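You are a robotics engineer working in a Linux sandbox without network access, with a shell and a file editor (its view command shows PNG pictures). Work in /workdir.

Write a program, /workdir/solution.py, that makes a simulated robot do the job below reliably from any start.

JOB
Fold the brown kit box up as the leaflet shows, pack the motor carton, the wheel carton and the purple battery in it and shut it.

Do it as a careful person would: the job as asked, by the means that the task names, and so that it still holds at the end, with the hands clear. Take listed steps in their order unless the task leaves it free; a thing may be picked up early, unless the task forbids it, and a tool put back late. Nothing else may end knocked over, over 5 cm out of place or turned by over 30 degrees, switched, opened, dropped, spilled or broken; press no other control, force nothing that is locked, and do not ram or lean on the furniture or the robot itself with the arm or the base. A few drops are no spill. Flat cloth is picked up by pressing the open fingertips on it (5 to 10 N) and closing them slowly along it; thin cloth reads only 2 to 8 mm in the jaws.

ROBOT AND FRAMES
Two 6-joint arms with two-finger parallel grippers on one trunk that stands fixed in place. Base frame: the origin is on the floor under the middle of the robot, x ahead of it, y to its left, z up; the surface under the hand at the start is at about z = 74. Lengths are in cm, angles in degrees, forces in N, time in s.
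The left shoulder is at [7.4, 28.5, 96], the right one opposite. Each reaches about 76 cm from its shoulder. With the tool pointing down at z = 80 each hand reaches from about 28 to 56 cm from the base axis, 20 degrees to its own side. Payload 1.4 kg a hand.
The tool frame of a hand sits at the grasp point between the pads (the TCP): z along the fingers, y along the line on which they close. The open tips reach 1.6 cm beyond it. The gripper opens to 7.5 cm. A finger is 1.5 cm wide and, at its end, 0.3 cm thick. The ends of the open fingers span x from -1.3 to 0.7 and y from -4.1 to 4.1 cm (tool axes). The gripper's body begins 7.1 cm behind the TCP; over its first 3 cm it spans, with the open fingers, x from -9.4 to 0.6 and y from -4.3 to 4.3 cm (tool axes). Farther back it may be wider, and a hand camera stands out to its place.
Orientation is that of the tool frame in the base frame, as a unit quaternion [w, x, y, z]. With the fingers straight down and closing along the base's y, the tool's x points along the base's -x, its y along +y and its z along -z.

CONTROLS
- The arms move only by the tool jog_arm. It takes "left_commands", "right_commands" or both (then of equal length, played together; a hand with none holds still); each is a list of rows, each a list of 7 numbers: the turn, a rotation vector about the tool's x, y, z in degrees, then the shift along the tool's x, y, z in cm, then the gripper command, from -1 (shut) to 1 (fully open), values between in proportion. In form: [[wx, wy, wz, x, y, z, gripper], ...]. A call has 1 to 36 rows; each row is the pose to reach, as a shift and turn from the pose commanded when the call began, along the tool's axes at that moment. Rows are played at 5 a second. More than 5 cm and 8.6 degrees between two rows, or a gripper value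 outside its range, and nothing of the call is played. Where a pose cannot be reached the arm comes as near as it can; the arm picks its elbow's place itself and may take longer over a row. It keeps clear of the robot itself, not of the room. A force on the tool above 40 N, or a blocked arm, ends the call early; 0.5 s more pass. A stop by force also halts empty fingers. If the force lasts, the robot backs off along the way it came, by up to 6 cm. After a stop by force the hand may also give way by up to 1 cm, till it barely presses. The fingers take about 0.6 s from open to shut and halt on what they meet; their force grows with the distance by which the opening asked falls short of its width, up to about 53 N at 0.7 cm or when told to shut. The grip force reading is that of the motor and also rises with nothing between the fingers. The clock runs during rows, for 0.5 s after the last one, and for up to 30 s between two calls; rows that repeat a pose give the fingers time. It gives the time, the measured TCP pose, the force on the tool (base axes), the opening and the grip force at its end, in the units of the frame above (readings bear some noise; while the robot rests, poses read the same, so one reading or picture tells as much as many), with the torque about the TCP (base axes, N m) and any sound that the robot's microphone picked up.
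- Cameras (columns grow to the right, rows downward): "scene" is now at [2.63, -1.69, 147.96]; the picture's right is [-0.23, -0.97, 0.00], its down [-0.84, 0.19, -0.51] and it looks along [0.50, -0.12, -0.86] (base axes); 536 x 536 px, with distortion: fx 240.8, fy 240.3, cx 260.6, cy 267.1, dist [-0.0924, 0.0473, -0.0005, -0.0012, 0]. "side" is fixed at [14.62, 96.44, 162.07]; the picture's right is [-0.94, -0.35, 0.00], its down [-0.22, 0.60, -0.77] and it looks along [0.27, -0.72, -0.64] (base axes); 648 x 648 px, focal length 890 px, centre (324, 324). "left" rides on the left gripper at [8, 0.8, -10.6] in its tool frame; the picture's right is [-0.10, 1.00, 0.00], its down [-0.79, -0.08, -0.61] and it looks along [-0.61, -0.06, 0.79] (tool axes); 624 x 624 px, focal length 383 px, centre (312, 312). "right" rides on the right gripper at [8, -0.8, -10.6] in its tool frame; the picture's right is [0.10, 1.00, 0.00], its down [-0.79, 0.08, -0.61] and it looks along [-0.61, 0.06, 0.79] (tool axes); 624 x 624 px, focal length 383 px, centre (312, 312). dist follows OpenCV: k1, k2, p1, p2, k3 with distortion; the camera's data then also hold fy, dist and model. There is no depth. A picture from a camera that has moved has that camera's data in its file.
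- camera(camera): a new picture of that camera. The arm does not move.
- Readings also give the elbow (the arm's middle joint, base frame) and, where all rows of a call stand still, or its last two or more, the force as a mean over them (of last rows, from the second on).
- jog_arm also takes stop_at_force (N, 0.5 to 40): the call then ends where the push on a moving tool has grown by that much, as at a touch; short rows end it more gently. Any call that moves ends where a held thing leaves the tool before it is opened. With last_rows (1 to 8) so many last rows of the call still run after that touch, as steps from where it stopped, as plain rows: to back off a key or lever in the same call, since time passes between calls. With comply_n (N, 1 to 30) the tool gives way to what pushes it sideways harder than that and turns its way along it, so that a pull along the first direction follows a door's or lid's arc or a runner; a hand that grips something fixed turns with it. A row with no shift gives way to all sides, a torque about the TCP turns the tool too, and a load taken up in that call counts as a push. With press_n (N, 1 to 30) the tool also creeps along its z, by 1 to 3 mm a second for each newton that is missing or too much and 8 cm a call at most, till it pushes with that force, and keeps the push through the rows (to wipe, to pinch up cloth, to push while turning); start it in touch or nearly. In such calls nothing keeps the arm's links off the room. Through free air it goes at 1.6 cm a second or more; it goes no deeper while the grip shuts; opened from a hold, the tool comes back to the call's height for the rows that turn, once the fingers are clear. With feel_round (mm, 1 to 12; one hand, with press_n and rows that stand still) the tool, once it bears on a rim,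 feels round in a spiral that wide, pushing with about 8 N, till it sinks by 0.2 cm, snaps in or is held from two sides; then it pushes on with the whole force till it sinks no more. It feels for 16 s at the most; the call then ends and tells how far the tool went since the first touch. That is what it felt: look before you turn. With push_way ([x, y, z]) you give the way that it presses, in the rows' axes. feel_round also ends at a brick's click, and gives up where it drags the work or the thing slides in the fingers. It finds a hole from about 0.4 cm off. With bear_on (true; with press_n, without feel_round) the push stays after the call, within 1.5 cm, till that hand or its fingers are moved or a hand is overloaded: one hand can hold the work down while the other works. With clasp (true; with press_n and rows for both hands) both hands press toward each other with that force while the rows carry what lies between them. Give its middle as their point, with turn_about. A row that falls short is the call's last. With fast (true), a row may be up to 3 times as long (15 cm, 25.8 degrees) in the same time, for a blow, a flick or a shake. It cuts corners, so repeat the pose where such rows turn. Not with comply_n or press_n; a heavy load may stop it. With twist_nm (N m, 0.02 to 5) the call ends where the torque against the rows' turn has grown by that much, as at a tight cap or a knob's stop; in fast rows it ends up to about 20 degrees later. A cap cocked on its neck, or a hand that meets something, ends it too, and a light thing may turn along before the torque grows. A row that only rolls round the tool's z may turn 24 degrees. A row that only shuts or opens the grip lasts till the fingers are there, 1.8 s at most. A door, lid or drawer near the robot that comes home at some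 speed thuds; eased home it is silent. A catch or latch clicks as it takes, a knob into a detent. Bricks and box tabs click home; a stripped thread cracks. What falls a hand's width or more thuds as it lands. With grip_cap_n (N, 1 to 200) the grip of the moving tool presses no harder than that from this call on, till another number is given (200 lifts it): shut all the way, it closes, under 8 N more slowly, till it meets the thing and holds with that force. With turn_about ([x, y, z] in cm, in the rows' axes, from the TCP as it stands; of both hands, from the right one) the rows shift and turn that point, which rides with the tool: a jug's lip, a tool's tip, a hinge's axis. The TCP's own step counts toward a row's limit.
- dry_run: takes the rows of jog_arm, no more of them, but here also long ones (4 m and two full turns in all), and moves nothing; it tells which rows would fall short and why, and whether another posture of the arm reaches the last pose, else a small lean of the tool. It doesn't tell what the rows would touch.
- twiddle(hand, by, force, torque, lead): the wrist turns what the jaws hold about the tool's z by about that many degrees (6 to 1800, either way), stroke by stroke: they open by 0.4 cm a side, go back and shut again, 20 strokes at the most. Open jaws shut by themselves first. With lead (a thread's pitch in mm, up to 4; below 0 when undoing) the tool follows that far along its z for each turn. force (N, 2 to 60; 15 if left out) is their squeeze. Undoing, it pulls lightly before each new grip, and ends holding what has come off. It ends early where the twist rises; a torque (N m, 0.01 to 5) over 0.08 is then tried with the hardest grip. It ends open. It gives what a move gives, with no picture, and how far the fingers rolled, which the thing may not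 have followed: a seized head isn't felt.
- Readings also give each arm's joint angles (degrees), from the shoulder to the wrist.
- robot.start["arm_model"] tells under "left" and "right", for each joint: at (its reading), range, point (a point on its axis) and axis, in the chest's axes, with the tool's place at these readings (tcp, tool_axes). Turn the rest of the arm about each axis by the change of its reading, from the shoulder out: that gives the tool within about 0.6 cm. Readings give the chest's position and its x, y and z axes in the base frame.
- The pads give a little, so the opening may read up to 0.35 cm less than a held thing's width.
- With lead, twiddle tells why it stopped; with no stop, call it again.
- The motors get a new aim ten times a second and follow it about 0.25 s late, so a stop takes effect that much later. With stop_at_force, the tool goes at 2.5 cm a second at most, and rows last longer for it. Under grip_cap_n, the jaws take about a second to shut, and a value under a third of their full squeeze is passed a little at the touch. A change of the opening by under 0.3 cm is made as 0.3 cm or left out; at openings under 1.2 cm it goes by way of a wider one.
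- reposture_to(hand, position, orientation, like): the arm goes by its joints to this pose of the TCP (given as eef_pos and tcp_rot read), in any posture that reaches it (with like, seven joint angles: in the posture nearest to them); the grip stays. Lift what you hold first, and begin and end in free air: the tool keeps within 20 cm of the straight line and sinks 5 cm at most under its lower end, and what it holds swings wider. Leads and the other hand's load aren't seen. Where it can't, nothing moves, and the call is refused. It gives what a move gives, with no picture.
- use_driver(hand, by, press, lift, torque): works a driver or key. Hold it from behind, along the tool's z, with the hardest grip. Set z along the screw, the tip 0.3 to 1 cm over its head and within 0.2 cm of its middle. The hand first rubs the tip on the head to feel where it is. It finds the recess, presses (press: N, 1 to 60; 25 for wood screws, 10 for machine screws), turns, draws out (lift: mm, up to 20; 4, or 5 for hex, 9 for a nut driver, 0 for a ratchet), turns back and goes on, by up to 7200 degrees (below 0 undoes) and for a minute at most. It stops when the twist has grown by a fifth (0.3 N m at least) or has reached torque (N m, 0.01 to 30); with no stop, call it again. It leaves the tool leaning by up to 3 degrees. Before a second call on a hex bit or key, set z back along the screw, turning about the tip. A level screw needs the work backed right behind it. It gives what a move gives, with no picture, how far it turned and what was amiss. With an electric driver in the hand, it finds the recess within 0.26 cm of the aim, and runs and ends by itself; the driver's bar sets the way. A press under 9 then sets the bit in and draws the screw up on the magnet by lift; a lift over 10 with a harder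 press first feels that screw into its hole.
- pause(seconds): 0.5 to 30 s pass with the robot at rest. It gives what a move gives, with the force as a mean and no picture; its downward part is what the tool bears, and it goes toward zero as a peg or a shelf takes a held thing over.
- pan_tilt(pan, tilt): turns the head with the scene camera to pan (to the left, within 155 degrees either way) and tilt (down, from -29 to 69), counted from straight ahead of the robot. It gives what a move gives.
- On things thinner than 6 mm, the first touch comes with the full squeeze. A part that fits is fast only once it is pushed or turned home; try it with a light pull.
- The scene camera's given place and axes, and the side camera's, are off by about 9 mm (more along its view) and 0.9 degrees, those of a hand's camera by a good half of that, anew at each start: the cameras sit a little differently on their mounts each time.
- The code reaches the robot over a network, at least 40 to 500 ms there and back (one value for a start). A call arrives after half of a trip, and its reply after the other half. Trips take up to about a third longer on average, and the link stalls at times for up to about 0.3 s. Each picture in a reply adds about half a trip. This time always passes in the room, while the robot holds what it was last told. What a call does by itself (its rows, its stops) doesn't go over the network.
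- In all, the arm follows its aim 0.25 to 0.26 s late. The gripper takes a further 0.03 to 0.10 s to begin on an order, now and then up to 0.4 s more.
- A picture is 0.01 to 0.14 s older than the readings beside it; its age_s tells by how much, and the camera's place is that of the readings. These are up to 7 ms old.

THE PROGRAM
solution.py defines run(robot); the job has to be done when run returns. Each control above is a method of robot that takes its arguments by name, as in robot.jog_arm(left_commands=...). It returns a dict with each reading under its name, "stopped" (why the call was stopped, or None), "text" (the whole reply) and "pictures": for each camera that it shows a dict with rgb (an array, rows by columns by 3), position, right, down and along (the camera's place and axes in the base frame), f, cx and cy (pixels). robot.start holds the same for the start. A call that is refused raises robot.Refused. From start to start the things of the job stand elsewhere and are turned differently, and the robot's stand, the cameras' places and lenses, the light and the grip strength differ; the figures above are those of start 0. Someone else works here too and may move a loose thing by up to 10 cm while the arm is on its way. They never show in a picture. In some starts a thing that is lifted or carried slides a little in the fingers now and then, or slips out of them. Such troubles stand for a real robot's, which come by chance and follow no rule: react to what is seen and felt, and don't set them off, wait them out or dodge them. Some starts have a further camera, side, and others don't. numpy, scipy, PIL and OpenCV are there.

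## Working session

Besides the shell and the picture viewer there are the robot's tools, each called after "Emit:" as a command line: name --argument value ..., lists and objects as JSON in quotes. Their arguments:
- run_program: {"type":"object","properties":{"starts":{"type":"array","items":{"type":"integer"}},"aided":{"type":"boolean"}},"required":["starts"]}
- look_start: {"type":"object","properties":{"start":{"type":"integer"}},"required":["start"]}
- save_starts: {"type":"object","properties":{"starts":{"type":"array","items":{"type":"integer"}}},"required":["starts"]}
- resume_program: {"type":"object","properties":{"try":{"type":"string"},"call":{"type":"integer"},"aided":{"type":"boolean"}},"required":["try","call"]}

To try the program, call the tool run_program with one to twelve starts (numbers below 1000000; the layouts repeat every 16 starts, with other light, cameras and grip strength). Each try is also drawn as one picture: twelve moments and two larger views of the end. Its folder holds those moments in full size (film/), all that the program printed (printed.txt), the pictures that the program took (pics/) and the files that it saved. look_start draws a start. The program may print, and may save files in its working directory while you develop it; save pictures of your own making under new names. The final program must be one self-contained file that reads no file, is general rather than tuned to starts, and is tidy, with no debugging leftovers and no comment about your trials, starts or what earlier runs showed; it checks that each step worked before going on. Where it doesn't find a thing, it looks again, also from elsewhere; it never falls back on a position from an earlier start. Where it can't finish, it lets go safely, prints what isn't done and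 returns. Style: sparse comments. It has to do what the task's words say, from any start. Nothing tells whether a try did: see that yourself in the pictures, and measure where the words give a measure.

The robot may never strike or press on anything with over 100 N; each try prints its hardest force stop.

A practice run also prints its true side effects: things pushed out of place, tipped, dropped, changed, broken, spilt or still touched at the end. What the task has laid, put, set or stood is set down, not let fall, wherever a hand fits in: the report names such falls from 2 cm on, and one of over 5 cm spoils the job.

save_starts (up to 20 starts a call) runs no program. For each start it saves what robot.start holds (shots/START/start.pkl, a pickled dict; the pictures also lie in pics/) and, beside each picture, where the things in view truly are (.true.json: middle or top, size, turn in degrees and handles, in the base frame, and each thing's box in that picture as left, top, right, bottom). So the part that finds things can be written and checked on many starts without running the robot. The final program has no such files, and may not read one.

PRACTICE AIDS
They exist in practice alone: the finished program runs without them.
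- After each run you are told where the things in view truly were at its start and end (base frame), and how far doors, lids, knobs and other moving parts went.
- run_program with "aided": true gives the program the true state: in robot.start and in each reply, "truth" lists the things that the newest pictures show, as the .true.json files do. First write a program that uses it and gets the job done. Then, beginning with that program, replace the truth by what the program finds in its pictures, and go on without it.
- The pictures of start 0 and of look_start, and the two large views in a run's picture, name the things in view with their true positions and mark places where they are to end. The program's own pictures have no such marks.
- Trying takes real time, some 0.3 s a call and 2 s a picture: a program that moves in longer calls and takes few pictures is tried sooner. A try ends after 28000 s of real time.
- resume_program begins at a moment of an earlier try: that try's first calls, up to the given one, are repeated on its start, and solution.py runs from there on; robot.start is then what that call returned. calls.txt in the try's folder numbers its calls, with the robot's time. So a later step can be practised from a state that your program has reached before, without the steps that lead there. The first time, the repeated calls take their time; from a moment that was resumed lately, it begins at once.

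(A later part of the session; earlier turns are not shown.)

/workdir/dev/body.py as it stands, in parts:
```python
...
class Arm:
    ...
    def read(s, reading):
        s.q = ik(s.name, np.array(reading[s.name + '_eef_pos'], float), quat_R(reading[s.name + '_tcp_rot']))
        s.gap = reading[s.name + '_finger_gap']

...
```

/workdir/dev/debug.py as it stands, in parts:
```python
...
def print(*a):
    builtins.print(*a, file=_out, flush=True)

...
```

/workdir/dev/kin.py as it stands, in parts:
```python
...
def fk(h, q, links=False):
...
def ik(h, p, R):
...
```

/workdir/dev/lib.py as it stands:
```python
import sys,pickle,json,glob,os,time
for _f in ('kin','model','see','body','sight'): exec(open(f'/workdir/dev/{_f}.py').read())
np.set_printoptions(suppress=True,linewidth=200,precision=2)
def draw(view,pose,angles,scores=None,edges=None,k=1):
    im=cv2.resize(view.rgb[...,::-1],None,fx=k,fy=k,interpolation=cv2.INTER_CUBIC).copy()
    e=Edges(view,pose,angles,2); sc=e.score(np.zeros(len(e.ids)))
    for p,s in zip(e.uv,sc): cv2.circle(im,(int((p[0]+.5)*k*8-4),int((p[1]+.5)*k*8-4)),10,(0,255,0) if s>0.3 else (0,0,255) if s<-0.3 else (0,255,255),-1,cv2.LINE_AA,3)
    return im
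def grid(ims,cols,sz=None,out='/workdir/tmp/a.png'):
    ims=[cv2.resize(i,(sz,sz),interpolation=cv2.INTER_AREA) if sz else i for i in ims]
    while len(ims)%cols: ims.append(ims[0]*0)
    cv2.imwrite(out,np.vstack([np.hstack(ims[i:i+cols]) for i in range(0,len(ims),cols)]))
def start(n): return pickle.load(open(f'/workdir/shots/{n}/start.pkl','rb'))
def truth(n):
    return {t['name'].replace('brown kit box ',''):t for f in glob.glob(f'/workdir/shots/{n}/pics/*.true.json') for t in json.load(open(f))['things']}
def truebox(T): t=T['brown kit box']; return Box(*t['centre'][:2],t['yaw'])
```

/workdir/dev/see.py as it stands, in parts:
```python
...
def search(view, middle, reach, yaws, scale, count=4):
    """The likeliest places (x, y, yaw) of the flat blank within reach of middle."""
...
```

Emit:
resume_program --try "020_start11" --call 29 --aided true

```text
start 11: the program ran to its end; ended at 100 s after 9 calls; force stops 0; side effects: kit box is still touched; kit box left side is still touched; picture: runs/040_start11/film.png
truly, at the start (base frame, cm): brown kit box middle [38.7, 5.2, 74.1], turned 9.0 degrees; motor carton middle [48.6, -21.8, 75.9], turned -85.0 degrees; brown kit box inside top [38.7, 5.4, 74.3], turned 9.0 degrees; wheel carton middle [41.2, -22.2, 75.6], turned -85.0 degrees; purple battery middle [33.7, -22.6, 75.2], turned -90.0 degrees; blue parts tray middle [41.2, -22.2, 74.6], turned -87.0 degrees; brown kit box inner wall middle [41.3, -11.1, 74.1], turned to 0.0 degrees (shut 90.0, open 0.0); brown kit box left side middle [27.3, 3.4, 74.1], turned to 0.0 degrees (shut 90.0, open 0.0); brown kit box left front ear middle [29.0, -7.7, 74.1], turned to -0.0 degrees (shut 90.0, open 0.0); brown kit box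 wall top middle [40.9, -8.4, 74.1], turned to -0.0 degrees (shut 90.0, open 0.0); brown kit box front wall middle [40.4, -5.7, 74.1], turned to -0.0 degrees (shut 90.0, open 0.0); brown kit box left back ear middle [25.6, 14.3, 74.1], turned to 0.0 degrees (shut 90.0, open 0.0); brown kit box back wall middle [37.0, 16.2, 74.1], turned to -0.0 degrees (shut 90.0, open 0.0); brown kit box right front ear middle [51.9, -4.1, 74.1], turned to -0.0 degrees (shut 90.0, open 0.0); brown kit box left lid wing middle [24.9, 25.3, 74.1], turned to 0.0 degrees (shut 90.0, open 0.0); brown kit box right side middle [50.1, 7.0, 74.1], turned to 0.0 degrees (shut 90.0, open 0.0)
truly, at the end (base frame, cm): brown kit box middle [38.7, 5.2, 74.1], turned 9.0 degrees; motor carton middle [48.6, -21.8, 75.9], turned -85.0 degrees; brown kit box inside top [38.7, 5.4, 74.3], turned 9.0 degrees; brown kit box left side middle [27.3, 3.4, 74.1], turned to 0.0 degrees (shut 90.0, open 0.0); brown kit box right side middle [50.1, 7.0, 74.1], turned to 0.0 degrees (shut 90.0, open 0.0); brown kit box back wall middle [37.0, 16.2, 74.1], turned to 0.0 degrees (shut 90.0, open 0.0); brown kit box left front ear middle [29.0, -7.7, 74.2], turned to -0.0 degrees (shut 90.0, open 0.0); brown kit box left back ear middle [25.6, 14.3, 74.1], turned to 0.0 degrees (shut 90.0, open 0.0); brown kit box right back ear middle [48.4, 17.9, 74.1], turned to 0.0 degrees (shut 90.0, open 0.0); brown kit box front wall middle [40.4, -5.7, 74.1], turned to 0.0 degrees (shut 90.0, open 0.0); brown kit box right front ear middle [51.9, -4.1, 74.2], turned to 0.0 degrees (shut 90.0, open 0.0); brown kit box lid middle [35.4, 26.6, 74.2], turned to -0.0 degrees (shut 90.0, open 0.0); brown kit box right lid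 wing middle [45.8, 28.5, 74.1], turned to 0.0 degrees (shut 90.0, open 0.0); brown kit box left lid wing middle [24.9, 25.3, 74.2], turned to -0.0 degrees (shut 90.0, open 0.0); blue parts tray middle [41.2, -22.2, 74.6], turned -87.0 degrees; box leaflet middle [69.7, 18.1, 87.3], turned -85.0 degrees
truly, parts that move: brown kit box inner wall turns from 90 (shut) to 0 (open) degrees: 0 at the start, 0 to 0 on the way, -0 at the end; brown kit box left side turns from 90 (shut) to 0 (open) degrees: 0 at the start, 0 to 0 on the way, 0 at the end; brown kit box left front ear turns from 90 (shut) to 0 (open) degrees: -0 at the start, -0 to -0 on the way, -0 at the end; brown kit box wall top turns from 90 (shut) to 0 (open) degrees: -0 at the start, -0 to -0 on the way, -0 at the end; brown kit box front wall turns from 90 (shut) to 0 (open) degrees: -0 at the start, -0 to -0 on the way, 0 at the end; brown kit box left back ear turns from 90 (shut) to 0 (open) degrees: 0 at the start, 0 to 0 on the way, 0 at the end; brown kit box back wall turns from 90 (shut) to 0 (open) degrees: -0 at the start, -0 to -0 on the way, 0 at the end; brown kit box right front ear turns from 90 (shut) to 0 (open) degrees: -0 at the start, -0 to -0 on the way, 0 at the end
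```

```bash
cd /workdir && cat $(ls -d runs/* | tail -1)/out.txt
```

```text
   !! 32 right hand out of reach, approached as far as the arm can: row 15 (row 15: the arm would meet the other arm; short by 0.4 cm and 1.0 degrees)
pad 4 ['a move fell short'] rest 0.0
   !! 36 left hand out of reach, approached as far as the arm can: row 15 (row 15: the arm would meet the other arm; short by 0.8 cm and 2.0 degrees)
   !! 36 right hand out of reach, approached as far as the arm can: row 15 (row 15: the arm would meet the other arm; short by 1.1 cm and 2.0 degrees)
FAILED reposture_to was refused: it found no way there; nothing moved ['exp:819', 'settle:476', '_logged:691']
[36 100s] at failure: box 0.0 0.0 0.1 y0 t0 |  | l 3.4,0.2,0.2 e 0.0,0.0,0.0 F -0,-0,-1 g 0.0/39 | r -10.3,-0.0,0.3 e 0.0,0.0,0.0 F -13,8,32 g 7.5/0
```

```bash
cd /workdir && python3 - <<'EOF'
import pickle,re,collections
D=pickle.load(open('runs/030_start3/dry.pkl','rb'))
for d in D[:12]: print(d[0],d[1],d[3][:420].replace('\n',' | '))
c=collections.Counter(re.sub(r'[-\d.]+','#',m) for d in D for m in re.findall(r'row \d+: ([^;)]*)',d[3]))
print(c.most_common(12))
EOF
```

```text
one -1.0 every row is in reach
one 1.0 every row is in reach
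two 1.0 left hand would fall short: row 26, 27, 28 (row 26: the arm would meet the other arm; short by 0.8 cm and 1.0 degrees; another posture of the arm reaches the last pose) | right hand would fall short: row 27, 28 (row 27: the arm would meet the other arm; short by 0.9 cm and 1.0 degrees; another posture of the arm reaches the last pose)
two -1.0 every row is in reach
two -1.0 left hand would fall short: row 22, 23 (row 22: the arm would meet the other arm; short by 0.8 cm and 1.0 degrees; another posture of the arm reaches the last pose) | right hand would fall short: row 21, 22 (row 21: the arm would meet the other arm; short by 0.9 cm and 1.0 degrees; another posture of the arm reaches the last pose)
one -1.0 every row is in reach
one 1.0 every row is in reach
two 1.0 every row is in reach
two -1.0 every row is in reach
two 1.0 left hand would fall short: row 27, 28 (row 27: the arm would meet the other arm; short by 1.0 cm and 1.0 degrees; another posture of the arm reaches the last pose) | right hand would fall short: row 27 (row 27: the arm would meet the other arm; short by 1.0 cm and 1.0 degrees; another posture of the arm reaches the last pose)
one 1.0 left hand would fall short: row 26, 27, 28 (row 26: the arm would meet the robot's body; short by 0.9 cm and 3.0 degrees; no clear posture reaches the last pose from here)
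one -1.0 every row is in reach
[('the arm would meet the other arm', 134), ("the arm would meet the robot's body", 92), ('joint # at its end (# is at the shoulder', 1)]
```

```bash
cd /workdir && cat > tmp/c1.py <<'EOF'
exec(open('/workdir/dev/lib.py').read())
import re
DD=pickle.load(open('/workdir/runs/030_start3/dry.pkl','rb'))
def first(text,h):
    m=re.search(h+r' hand would fall short: row (\d+)[^(]*\(row \d+: ([^;]*); short by ([\d.]+) cm',text)
    return (int(m[1])-1,m[2],float(m[3])) if m else None
two=[];one=[]
for kind,g,paths,text in DD:
    f={h:first(text,h) for h in paths}
    ks=[v for v in f.values() if v]
    if kind=='two':
        if any('other' not in v[1] for v in ks): continue
        k=min([v[0] for v in ks]) if ks else None
        two.append((g,paths,k,[v[0] for v in ks]))
    else:
        (h,P),=paths.items()
        if ks and 'body' not in ks[0][1]: continue
        one.append((g,h,P,ks[0][0] if ks else None))
print(len(two),sum(t[2] is not None for t in two),len(one),sum(t[3] is not None for t in one))
import collections; print(collections.Counter(tuple(np.array(t[3])-t[2]) for t in two if t[2] is not None))
def frames_of(h,p,R):
    q=ik(h,p,R); p,R,(sh,el,j4,w,R4)=fk(h,q,True)
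    return p,R,el,j4,w,R4
pickle.dump(([(g,{h:[frames_of(h,*x) for x in P[8:]] for h,P in paths.items()},None if k is None else k-8) for g,paths,k,_ in two],
             [(g,h,[frames_of(h,*x) for x in P[8:]],None if k is None else k-8) for g,h,P,k in one]),open('/workdir/tmp/col.pkl','wb'))
print([t[2] for t in two if t[2] is not None]); print([t[3] for t in one if t[3] is not None])
EOF
python3 tmp/c1.py
```

```text
294 76 199 86
Counter({(np.int64(0), np.int64(1)): 24, (np.int64(0), np.int64(0)): 19, (np.int64(0),): 19, (np.int64(1), np.int64(0)): 11, (np.int64(0), np.int64(2)): 1, (np.int64(3), np.int64(0)): 1, (np.int64(4), np.int64(0)): 1})
[25, 20, 26, 11, 13, 22, 22, 27, 15, 23, 22, 25, 20, 22, 27, 21, 26, 15, 17, 26, 21, 20, 22, 27, 17, 24, 12, 26, 17, 27, 22, 23, 18, 21, 12, 26, 21, 27, 23, 20, 21, 21, 26, 15, 16, 11, 26, 21, 27, 26, 23, 27, 18, 22, 22, 27, 15, 22, 25, 16, 21, 20, 19, 23, 18, 27, 24, 21, 16, 18, 18, 23, 27, 25, 21, 26]
[25, 25, 24, 26, 17, 7, 16, 8, 7, 17, 22, 7, 26, 26, 26, 13, 23, 27, 21, 27, 23, 27, 12, 17, 11, 19, 16, 25, 27, 24, 21, 13, 10, 20, 13, 25, 27, 14, 21, 10, 23, 21, 15, 27, 13, 24, 19, 15, 27, 26, 24, 26, 26, 11, 25, 11, 23, 7, 24, 20, 22, 26, 14, 20, 19, 21, 16, 14, 23, 25, 26, 25, 19, 21, 10, 26, 17, 24, 22, 12, 17, 7, 11, 24, 21, 19]
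```

```bash
cd /workdir && ls && ls dev && wc -l dev/*.py && cat dev/kin.py dev/model.py
```

```text
dev
mk.py
pics
runs
shots
show.sh
solution.py
start0
tmp
an1.py
an2.py
base.py
base0.py
body.py
debug.py
e1.py
e10.py
e11.py
e12.py
e13.py
e14.py
e15.py
e16.py
e17.py
e18.py
e19.py
e2.py
e20.py
e21.py
e22.py
e23.py
e24.py
e25.py
e3.py
e4.py
e5.py
e6.py
e7.py
e8.py
e9.py
geo.py
kin.py
kin_test.py
lib.py
mock.py
model.py
mont.py
see.py
sight.py
   17 dev/an1.py
   23 dev/an2.py
  154 dev/base.py
   61 dev/base0.py
  190 dev/body.py
  102 dev/debug.py
   25 dev/e1.py
   25 dev/e10.py
   29 dev/e11.py
   17 dev/e12.py
    2 dev/e13.py
   34 dev/e14.py
   38 dev/e15.py
   34 dev/e16.py
   13 dev/e17.py
   40 dev/e18.py
   49 dev/e19.py
   23 dev/e2.py
   51 dev/e20.py
   52 dev/e21.py
   52 dev/e22.py
   41 dev/e23.py
   46 dev/e24.py
   46 dev/e25.py
   18 dev/e3.py
   34 dev/e4.py
   33 dev/e5.py
   33 dev/e6.py
   26 dev/e7.py
   28 dev/e8.py
   34 dev/e9.py
   21 dev/geo.py
  101 dev/kin.py
   18 dev/kin_test.py
   16 dev/lib.py
   43 dev/mock.py
   82 dev/model.py
   16 dev/mont.py
  166 dev/see.py
  131 dev/sight.py
 1964 total
import itertools
import math

import cv2
import numpy as np
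from scipy.fft import fft2, ifft2
from scipy.optimize import least_squares
from scipy.spatial.transform import Rotation as Rot

X, Y, Z = np.eye(3)
DOWN = np.diag([-1.0, 1.0, -1.0])
HANDS = ('left', 'right')
SIDE = {'left': 1.0, 'right': -1.0}
LIMITS = np.array([[-148, 173], [-88, 118], [2, 175], [-88, 88], [2, 178], [-118, 118]], float)
V = lambda *a: np.array(a, float)


def quat_R(q):
    return Rot.from_quat([q[1], q[2], q[3], q[0]]).as_matrix()


def R_quat(R):
    q = Rot.from_matrix(R).as_quat()
    return [float(v) for v in (q[3], q[0], q[1], q[2])]


def unit(v):
    v = np.asarray(v, float)
    return v / np.linalg.norm(v)


def rot(axis, deg):
    return cv2.Rodrigues(unit(axis) * math.radians(deg))[0]


def rotvec(R):
    return np.degrees(Rot.from_matrix(R).as_rotvec())


TOOL0 = np.array([[0, 0, 1.0], [0, 1, 0], [-1, 0, 0]])


def fk(h, q, links=False):
    s = SIDE[h]
    R1 = rot(Z, -s * q[0])
    sh = V(6, 30 * s, 96) + R1 @ V(2, 0, 0)
    el = sh + R1 @ rot(Y, q[1]) @ V(0, 0, 26.4)
    R3 = R1 @ rot(Y, q[1] + q[2] - 90)
    j4 = el + R3 @ V(24.5, 0, 6)
    R4 = R3 @ rot(Y, q[3])
    w = j4 + R4 @ V(7.4, 0, 0)
    R = R4 @ rot(Z, s * (q[4] - 90)) @ rot(X, -s * q[5]) @ TOOL0
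    p = w + R @ V(4.4, 0, 16.63)
    return (p, R, (sh, el, j4, w, R4)) if links else (p, R)


def ik(h, p, R):
    s = SIDE[h]
    w = p - R @ V(4.4, 0, 16.63) - V(6, 30 * s, 96)
    yaw = math.degrees(math.atan2(w[1], w[0]))
    Rl = rot(Z, -yaw) @ R
    z = Rl[:, 2]
    side = math.degrees(math.asin(np.clip(z[1], -1, 1)))
    pitch = math.atan2(-z[2], z[0])
    r = math.hypot(w[0], w[1]) - 2 - 7.4 * math.cos(pitch)
    u = w[2] + 7.4 * math.sin(pitch)
    a, b, d = 26.4, math.hypot(24.5, 6), math.hypot(r, u)
    if d > a + b - 0.05 or d < 5:
        return None
    q2 = 90 - math.degrees(math.atan2(u, r) + math.acos((a * a + d * d - b * b) / (2 * a * d)))
    q3 = 180 - math.degrees(math.acos((a * a + b * b - d * d) / (2 * a * b))) + math.degrees(math.atan2(6, 24.5))
    pitch = math.degrees(pitch)
    M = (rot(Y, pitch) @ rot(Z, side)).T @ Rl @ TOOL0.T
    roll = math.degrees(math.atan2(M[2, 1], M[1, 1]))
    return V(-s * yaw, q2, q3, pitch + 90 - q2 - q3, 90 + s * side, -s * roll)


def margin(h, p, R):
    q = ik(h, p, R)
    return -99.0 if q is None else float(min((q - LIMITS[:, 0]).min(), (LIMITS[:, 1] - q).min()))


def jacobian(h, q):
    p, R = fk(h, q)
    J = np.zeros((6, 6))
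    for j in range(6):
        p2, R2 = fk(h, q + 0.01 * np.eye(6)[j])
        J[:3, j] = (p2 - p) / 0.01
        J[3:, j] = rotvec(R2 @ R.T) / 0.01
    return J


def turned(vector):
    return cv2.Rodrigues(np.radians(np.asarray(vector, float)))[0]


def tool(z, x):
    """The tool's axes with the fingers along z and the camera's side towards x."""
    z = unit(z)
    x = unit(np.asarray(x, float) - z * (z @ x))
    return np.column_stack([x, np.cross(z, x), z])

# The kit box in its own frame: u across, v towards the lid, w up, from the middle of the floor's underside.
CARD = 0.3


def _panels():
    both = lambda half: half + [(-u, v) for u, v in half[::-1]]
    P = {
        'floor': (None, None, both([(9.15, -8.65), (9.15, 8.62)])),
        'front wall': ('floor', (0, -8.65, 0, -1), both([(9.22, -13.45), (9.22, -8.65)])),
        'wall top': ('front wall', (0, -13.45, 0, -1), both([(8.85, -14.15), (8.85, -13.45)])),
        'inner wall': ('wall top', (0, -14.15, 0, -1), both([(3.2, -18.6), (3.4, -19.0), (6.6, -19.0), (6.8, -18.6), (8.6, -18.6), (8.8, -14.15)])),
        'back wall': ('floor', (0, 8.62, 0, 1), both([(9.15, 8.62), (9.15, 13.5)])),
        'lid': ('back wall', (0, 13.5, 0, 1), both([(8.7, 13.5), (8.7, 29.75)])),
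        'lid flap': ('lid', (0, 29.75, 0, 1), both([(8.2, 29.75), (7.0, 33.7)])),
    }
    for name, s in (('left', -1), ('right', 1)):
        m = lambda pts: [(s * u, v) for u, v in pts][::s]
        P[name + ' side'] = ('floor', (s * 9.15, 0, s, 0), m([(9.15, -8.3), (13.95, -8.3), (13.95, 8.33), (9.15, 8.33)]))
        P[name + ' front ear'] = (name + ' side', (0, -8.3, 0, -1), m([(9.4, -14.2), (12.7, -14.2), (13.7, -12.3), (13.7, -8.3), (9.4, -8.3)]))
        P[name + ' back ear'] = (name + ' side', (0, 8.33, 0, 1), m([(9.4, 8.33), (13.7, 8.33), (13.7, 12.0), (12.7, 13.8), (9.4, 13.8)]))
        P[name + ' lid wing'] = ('lid', (s * 8.7, 0, s, 0), m([(8.7, 14.1), (9.8, 14.5), (11.4, 16.15), (12.65, 18.4), (12.65, 27.5), (8.7, 29.0)]))
    return {n: (p, h, np.array(q, float)) for n, (p, h, q) in P.items()}


PANELS = _panels()
NAMES = list(PANELS)
SLOTS = [np.array([(s * 3.15, -8.25), (s * 3.15, -7.72), (s * 6.85, -7.72), (s * 6.85, -8.25)][::s]) for s in (-1, 1)]


def frames(angles):
    """For each panel the turn and shift that take it from the flat blank to its place."""
    F = {'floor': (np.eye(3), np.zeros(3))}
    for n, (parent, hinge, _) in PANELS.items():
        if parent:
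            R, t = F[parent]
            at = V(hinge[0], hinge[1], CARD / 2)
            H = rot(np.cross(V(*hinge[2:], 0), Z), angles.get(n, 0.0))
            F[n] = R @ H, t + R @ (at - H @ at)
    return F


def _sites(step=1.3):
    """Short pieces of the cut edges and creases: panel, middle, half length as a vector, and the child for a crease."""
    out = []
    for k, (n, (parent, hinge, poly)) in enumerate(PANELS.items()):
        for ring in [poly] + (SLOTS if n == 'floor' else []):
            for a, b in zip(ring, np.roll(ring, -1, 0)):
                length = np.linalg.norm(b - a)
                count = max(1, round(length / step))
                for i in range(count if length > 0.8 else 0):
                    mid = a + (b - a) * (i + 0.5) / count
                    on = [c for c, (p, h, _) in PANELS.items() if n in (c, p) and h and abs((mid - h[:2]) @ h[2:]) < 0.01]
                    if n not in on:
                        out.append((k, *mid, CARD / 2, *((b - a) / count / 2), 0, NAMES.index(on[0]) if on else -1))
    out = np.array(out)
    return out[:, 0].astype(int), out[:, 1:4], out[:, 4:7], out[:, 7].astype(int)


SITE_PANEL, SITE_AT, SITE_HALF, SITE_CHILD = _sites()


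def inside(poly, q):
    a, b = poly[:, None], np.roll(poly, -1, 0)[:, None]
    with np.errstate(divide='ignore', invalid='ignore'):
        cross = ((a[..., 1] > q[:, 1]) != (b[..., 1] > q[:, 1])) & (
            q[:, 0] < a[..., 0] + (q[:, 1] - a[..., 1]) * (b[..., 0] - a[..., 0]) / (b[..., 1] - a[..., 1]))
    return cross.sum(0) % 2 == 1


def hidden(F, eye, P, slack=0.5):
    """Which of the points P some panel hides from the eye."""
    out = np.zeros(len(P), bool)
    far = np.linalg.norm(P - eye, axis=1)
    for n, (R, t) in F.items():
        e, q = (eye - t) @ R, (P - t) @ R
        with np.errstate(divide='ignore', invalid='ignore'):
            s = (CARD / 2 - e[2]) / (q[:, 2] - e[2])
        cut = (s > 0) & ((1 - s) * far > slack) & (abs(q[:, 2] - CARD / 2) > 0.2)
        if cut.any():
            out[cut] |= inside(PANELS[n][2], e[:2] + (q[cut, :2] - e[:2]) * s[cut, None])
    return out
```

```bash
cd /workdir && cat dev/body.py dev/debug.py mk.py
```

```text
TABLE = 74.0
OPEN = 7.5
TIP = V(0, 0, 1.6)
SLACK = V(0.26, 1.25, 0.76, 0.71, 0.70, 0.63)  # degrees that friction keeps each joint short of its command
STIFF = V(80, 80, 80, 10, 10, 10)  # N m per radian


class Trouble(Exception):
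    pass


class Aim:
    """A true pose of the tool, given by the place p of its point `at`, with the opening and the force to exert there."""
    def __init__(s, p, R, gap=0.0, F=(0, 0, 0), at=TIP):
        s.p, s.R, s.gap, s.F, s.at = np.array(p, float), R, gap, np.array(F, float), np.array(at, float)

    @property
    def tcp(s):
        return s.p - s.R @ s.at

    def but(s, **changes):
        return Aim(**{**vars(s), **changes})

    def on(s, at):
        return s.but(p=s.tcp + s.R @ at, at=at)

    def shifted(s, *d):
        return s.but(p=s.p + np.ravel(d))

    def towards(s, other, t):
        mix = lambda a, b: a + (b - a) * t
        return Aim(mix(s.p, other.p), s.R @ turned(rotvec(s.R.T @ other.R) * t), mix(s.gap, other.gap), mix(s.F, other.F), mix(s.at, other.at))


class Arm:
    """One arm, with the measured errors of its joints and of its camera's mount."""
    def __init__(s, name, reading):
        s.name = name
        s.offset, s.mount = np.zeros(6), np.zeros(6)
        s.slack, s.sag, s.lags = SLACK.copy(), np.zeros(6), []
        s.read(reading)
        s.rest()

    def read(s, reading):
        s.q = ik(s.name, np.array(reading[s.name + '_eef_pos'], float), quat_R(reading[s.name + '_tcp_rot']))
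        s.gap = reading[s.name + '_finger_gap']

    def rest(s):
        s.sent, s.way = s.q, np.zeros(6)
        s.aim = Aim(*s.pose(), s.gap, at=np.zeros(3)).on(TIP)

    def pose(s):
        return fk(s.name, s.q + s.offset)

    def place(s, at=None):
        p, R = s.pose()
        return p + R @ (s.aim.at if at is None else at)

    def joints(s, aim):
        q = ik(s.name, aim.tcp, aim.R)
        return None if q is None else q - s.offset

    def room(s, aim):
        """Degrees left to the nearest joint limit."""
        q = s.joints(aim)
        return -99.0 if q is None else min((q - LIMITS[:, 0]).min(), (LIMITS[:, 1] - q).min())

    def levers(s, q, at):
        J = jacobian(s.name, q + s.offset)
        return 0.573 * J[:3].T + np.cross(J[3:].T, fk(s.name, q + s.offset)[1] @ at / 100)

    def commands(s, aims):
        """Joint commands that reach the aims against friction and press with their force."""
        before, way, out = s.joints(s.aim), s.way, []
        for aim in aims:
            if s.room(aim) < 1.0:
                raise Trouble(f'the {s.name} hand cannot reach {aim.p.round(1)}')
            q = s.joints(aim)
            way, before = np.clip(way + (q - before) / 0.15, -1, 1), q
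            push = np.degrees(s.levers(q, aim.at) @ aim.F / STIFF) if aim.F.any() else 0
            out.append((np.clip(q + way * s.slack - s.sag + push, LIMITS[:, 0] + 0.3, LIMITS[:, 1] - 0.3), way, aim))
        return out

    def learn(s):
        """Refits friction and sag from where the arm has come to rest in free air."""
        s.lags.append((s.way, s.q - s.sent + s.way * SLACK))
        way, lag = map(np.array, zip(*s.lags[-30:]))
        for j in range(6):
            A = np.c_[-way[:, j], np.ones(len(way))] * (abs(way[:, j, None]) > 0.9)
            more, s.sag[j] = np.linalg.solve(A.T @ A + np.diag([0.7, 1.5]), A.T @ lag[:, j])
            s.slack[j] = SLACK[j] + more

    def force(s):
        """The force exerted at the aim's point, from the joints' springs less their friction."""
        torque = STIFF * np.radians(s.sent + s.sag - s.q - s.way * s.slack)
        w = 1 / (STIFF * np.radians(s.slack))
        return np.linalg.lstsq(s.levers(s.q, s.aim.at) * w[:, None], torque * w, rcond=None)[0]

    def camera(s, q, eye, offset=None, mount=None):
        p, R = fk(s.name, q + (s.offset if offset is None else offset))
        mount = s.mount if mount is None else mount
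        return p + R @ (eye[0] + mount[:3]), R @ turned(mount[3:]) @ eye[1]


class Body:
    def __init__(s, robot):
        s.robot = robot
        s.arm = {h: Arm(h, robot.start) for h in HANDS}

    def call(s, control, **arguments):
        try:
            reply = getattr(s.robot, control)(**arguments)
        except s.robot.Refused as why:
            raise Trouble(f'{control} was refused: {why}')
        for arm in s.arm.values():
            if arm.name + '_eef_pos' in reply:
                arm.read(reply)
        return reply

    def settle(s, hand, aim):
        """Goes to the aim through free air, and so learns the commanded pose anew."""
        arm = s.arm[hand]
        before, arm.sent = arm.q, arm.joints(aim)
        p, R = fk(hand, arm.sent)
        s.call('reposture_to', hand=hand, position=p.tolist(), orientation=R_quat(R))
        arm.way = np.clip((arm.sent - before) / SLACK, -1, 1)
        arm.aim = Aim(*arm.pose(), arm.aim.gap, at=np.zeros(3)).on(TIP)

    def go(s, step=2.0, turn=4.5, rows=1, hold=0, by_joints=False, **options):
        """Moves the named hands together through an aim or a list of aims each."""
        goals = {h: options.pop(h) for h in HANDS if h in options}
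        goals = {h: [s.arm[h].aim] + (g if isinstance(g, list) else [g]) for h, g in goals.items()}
        paths = {h: [] for h in goals}
        for k in range(max(map(len, goals.values())) - 1):
            legs = {h: (g[min(k, len(g) - 1)], g[min(k + 1, len(g) - 1)]) for h, g in goals.items()}
            n = max(max(np.linalg.norm(b.tcp - a.tcp) / step, np.linalg.norm(rotvec(a.R.T @ b.R)) / turn,
                        np.linalg.norm(b.F - a.F) / 2.5, rows) for a, b in legs.values())
            for h, (a, b) in legs.items():
                shares = np.linspace(0, 1, math.ceil(n) + 1)[1:]
                if by_joints:
                    q0, q1 = ik(h, a.tcp, a.R), ik(h, b.tcp, b.R)
                    if q1 is None:
                        raise Trouble(f'the {h} hand cannot reach {b.p.round(1)}')
                    paths[h] += [Aim(*fk(h, q0 + (q1 - q0) * t), b.gap, at=np.zeros(3)).on(b.at) for t in shares]
                else:
                    paths[h] += [a.towards(b, t) for t in shares]
        return s.play({h: p + p[-1:] * hold for h, p in paths.items()}, **options)

    def play(s, paths, **options):
        hands = list(paths)
        now, plan = [(s.arm[h].sent,) for h in hands], []
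        for row in zip(*[s.arm[h].commands(paths[h]) for h in hands]):
            poses = [(fk(h, a[0]), fk(h, b[0])) for h, a, b in zip(hands, now, row)]
            n = max(max(np.linalg.norm(a[0] - b[0]) / 4.6, np.linalg.norm(rotvec(a[1].T @ b[1])) / 8.0, 1) for a, b in poses)
            n = math.ceil(n / 3 if options.get('fast') else n)
            plan += [[(a[0] + (b[0] - a[0]) * (i + 1) / n, *b[1:]) for a, b in zip(now, row)] for i in range(n)]
            now = row
        size = math.ceil(len(plan) / math.ceil(len(plan) / 36))
        for first in range(0, len(plan), size):
            part, commands = plan[first:first + size], {}
            for k, h in enumerate(hands):
                p0, R0 = fk(h, s.arm[h].sent)
                rows = [(*fk(h, row[k][0]), row[k][2].gap) for row in part]
                commands[h + '_commands'] = [[*rotvec(R0.T @ R).tolist(), *(R0.T @ (p - p0)).tolist(), float(np.clip(gap / 3.75 - 1, -1, 1))]
                                             for p, R, gap in rows]
            reply = s.call('jog_arm', **commands, **options)
            for h, last in zip(hands, part[-1]):
                s.arm[h].sent, s.arm[h].way, s.arm[h].aim = last
            if reply['stopped'] or 'out of reach' in reply['text']:
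                for h in hands:
                    s.arm[h].rest()
                raise Trouble(reply['stopped'] or 'a move fell short')
        return reply

    def swing(s, **goals):
        s.go(step=3.0, turn=5.5, hold=2, by_joints=True, **goals)
        for h in goals:
            s.arm[h].learn()

    def view(s, camera):
        view = View(s.call('camera', camera=camera)['pictures'][camera])
        view.arm = s.arm.get(camera)
        if view.arm:
            view.q = view.arm.q
            p, R = fk(camera, view.q)
            view.eye = R.T @ (view.p - p), R.T @ view.R
            view.p, view.R = view.arm.camera(view.q, view.eye)
        return cardish(view)


import builtins, pickle, time, base64, zlib, traceback
np.set_printoptions(suppress=True, linewidth=220, precision=2)
_out = open('out.txt', 'w')
def print(*a):
    builtins.print(*a, file=_out, flush=True)

class D:
    T, fresh, log, pics, calls, clock, last, cps = {}, [], [], [], 0, 0.0, None, {}

def _note(r):
    for t in r.get('truth') or []:
        D.T[t['name'].replace('brown kit box ', '')] = t
    D.fresh = [t['name'].replace('brown kit box ', '') for t in r.get('truth') or []]
    if 'clock' in r: D.clock = r['clock']
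    if 'left_eef_pos' in r: D.last = r

_call = Body.call
def _logged(s, control, **kw):
    r = _call(s, control, **kw)
    D.calls += 1
    _note(r)
    D.log.append((D.calls, control, {k: v for k, v in r.items() if k not in ('pictures', 'truth', 'text')}))
    if control == 'camera':
        D.pics.append(dict(call=D.calls, cam=kw['camera'], pic=r['pictures'][kw['camera']], truth=r.get('truth'), arms={h: dict(vars(a), aim=dict(vars(a.aim))) for h, a in s.arm.items()}))
    else:
        for line in r['text'].split('\n'):
            k = line.split(':')[0]
            if not (k.startswith(('left_', 'right_', 'chest', 'head', 'clock')) or 'joints allow' in k or 'so far' in k):
                print('   !!', D.calls, line)
    return r
Body.call = _logged

def true_box(box):
    t = D.T['brown kit box']
    box.move(*t['centre'][:2], t['yaw'])
    for n in NAMES[1:]:
        if n in D.T and 'now' in D.T[n]: box.angles[n] = D.T[n]['now']

SHORT = {n: ''.join(w[0] for w in n.split()).upper() for n in NAMES}
SHORT.update({'lid': 'LID', 'lid flap': 'FLAP'})
def state(body, box, tag='', *hands):
    t = D.T.get('brown kit box')
    msg = f"[{D.calls} {D.clock:.0f}s] {tag}:"
    if t:
        d = box.local(V(*t['centre']))
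        msg += f" box {d[0]:.1f} {d[1]:.1f} {d[2]:.1f} y{(t['yaw'] - box.place[2] + 180) % 360 - 180:.0f} t{t['tilt']:.0f} | " + ' '.join(f"{SHORT[n]} {D.T[n]['now']:.0f}" for n in D.fresh if n in SHORT and 'now' in D.T[n] and abs(D.T[n]['now']) > 0.5)
    f = lambda v: ','.join(f'{x:.1f}' for x in v)
    for h in hands:
        a = body.arm[h]
        msg += f" | {h[0]} {f(box.local(a.place()))} e {f((a.place() - a.aim.p) @ box.R)} F {','.join(f'{x:.0f}' for x in a.force() @ box.R)} g {a.gap:.1f}/{D.last[h + '_gripper_force']:.0f}"
    print(msg)
    D.cps[D.calls] = snapshot(body, box)

def snapshot(body, box):
    arms = {h: dict(vars(a), aim=dict(vars(a.aim))) for h, a in body.arm.items()}
    return pickle.dumps(dict(arms=arms, box=vars(box), calls=D.calls, T=D.T))

def checkpoint(name, body, box):
    D.cps[name] = snapshot(body, box)
    print('checkpoint', name, 'call', D.calls)

def restore(robot):
    S = pickle.loads(zlib.decompress(base64.b64decode(SAVED)))
    body = Body.__new__(Body); body.robot = robot; body.arm = {}
    for h, d in S['arms'].items():
        a = body.arm[h] = Arm.__new__(Arm); vars(a).update(d); a.aim = Aim(**d['aim'])
    box = Box(0, 0, 0); vars(box).update(S['box'])
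    D.calls, D.T = S['calls'], S['T']
    if type(robot).__name__ == 'Mock': robot.resume(body, D.T)
    return body, box

def begin(robot):
    body = Body(robot)
    body.doubt = V(1.5, 1.5, 0.9)
    for h in HANDS:
        body.settle(h, PARKED[h])
    box = find_blank(body)
    state(body, box, 'scene')
    if D.T:
        true_box(box); body.doubt = V(0.03, 0.03, 0.1)
    if type(robot).__name__ != 'Mock': calibrate(body, box)
    for a in body.arm.values(): print(a.slack, a.sag)
    checkpoint('cal', body, box)
    return body, box

def run(robot):
    _note(robot.start)
    body = None
    try:
        body, box = restore(robot) if 'SAVED' in globals() else begin(robot)
        if type(robot).__name__ == 'Mock': robot.body, robot.box = body, box
        exp(body, box)
    except Trouble as e:
        print('FAILED', e, [f'{f.name}:{f.lineno}' for f in traceback.extract_tb(e.__traceback__)][1:4])
        if body: 
            state(body, box, 'at failure', *HANDS)
            body.call('camera', camera='side' if 'side' in robot.start.get('pictures', {}) or globals().get('HAS_SIDE') else 'scene')
    finally:
        pickle.dump((D.log, D.pics), open('log.pkl', 'wb'))
        pickle.dump(D.cps, open('cps.pkl', 'wb'))
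#!/usr/bin/env python3
# mk.py exp.py [run checkpoint]
import sys, base64, zlib, glob, os, pickle
mods=[m for m in ('kin','model','see','body','sight','job','debug') if os.path.exists(f'/workdir/dev/{m}.py')]
s=''.join(open(f'/workdir/dev/{m}.py').read() for m in mods)+'\n\n'+open(f'/workdir/dev/{sys.argv[1]}.py').read()
if len(sys.argv)>2:
    d=glob.glob(f'/workdir/runs/{sys.argv[2]}*')[0]; k=sys.argv[3]; raw=open(f'{d}/cp_{k}.pkl','rb').read() if os.path.exists(f'{d}/cp_{k}.pkl') else pickle.load(open(f'{d}/cps.pkl','rb'))[int(k) if k.isdigit() else k]
    n=int(d.split('start')[1])
    s+=f'\nSAVED={base64.b64encode(zlib.compress(raw))!r}\nHAS_SIDE={os.path.exists(d+"/pics/000_side.png") or os.path.exists(f"/workdir/shots/{n}/pics/000_side.png")}\n'
    print('resume',os.path.basename(d),pickle.loads(raw)['calls'])
open('/workdir/solution.py','w').write(s)
```

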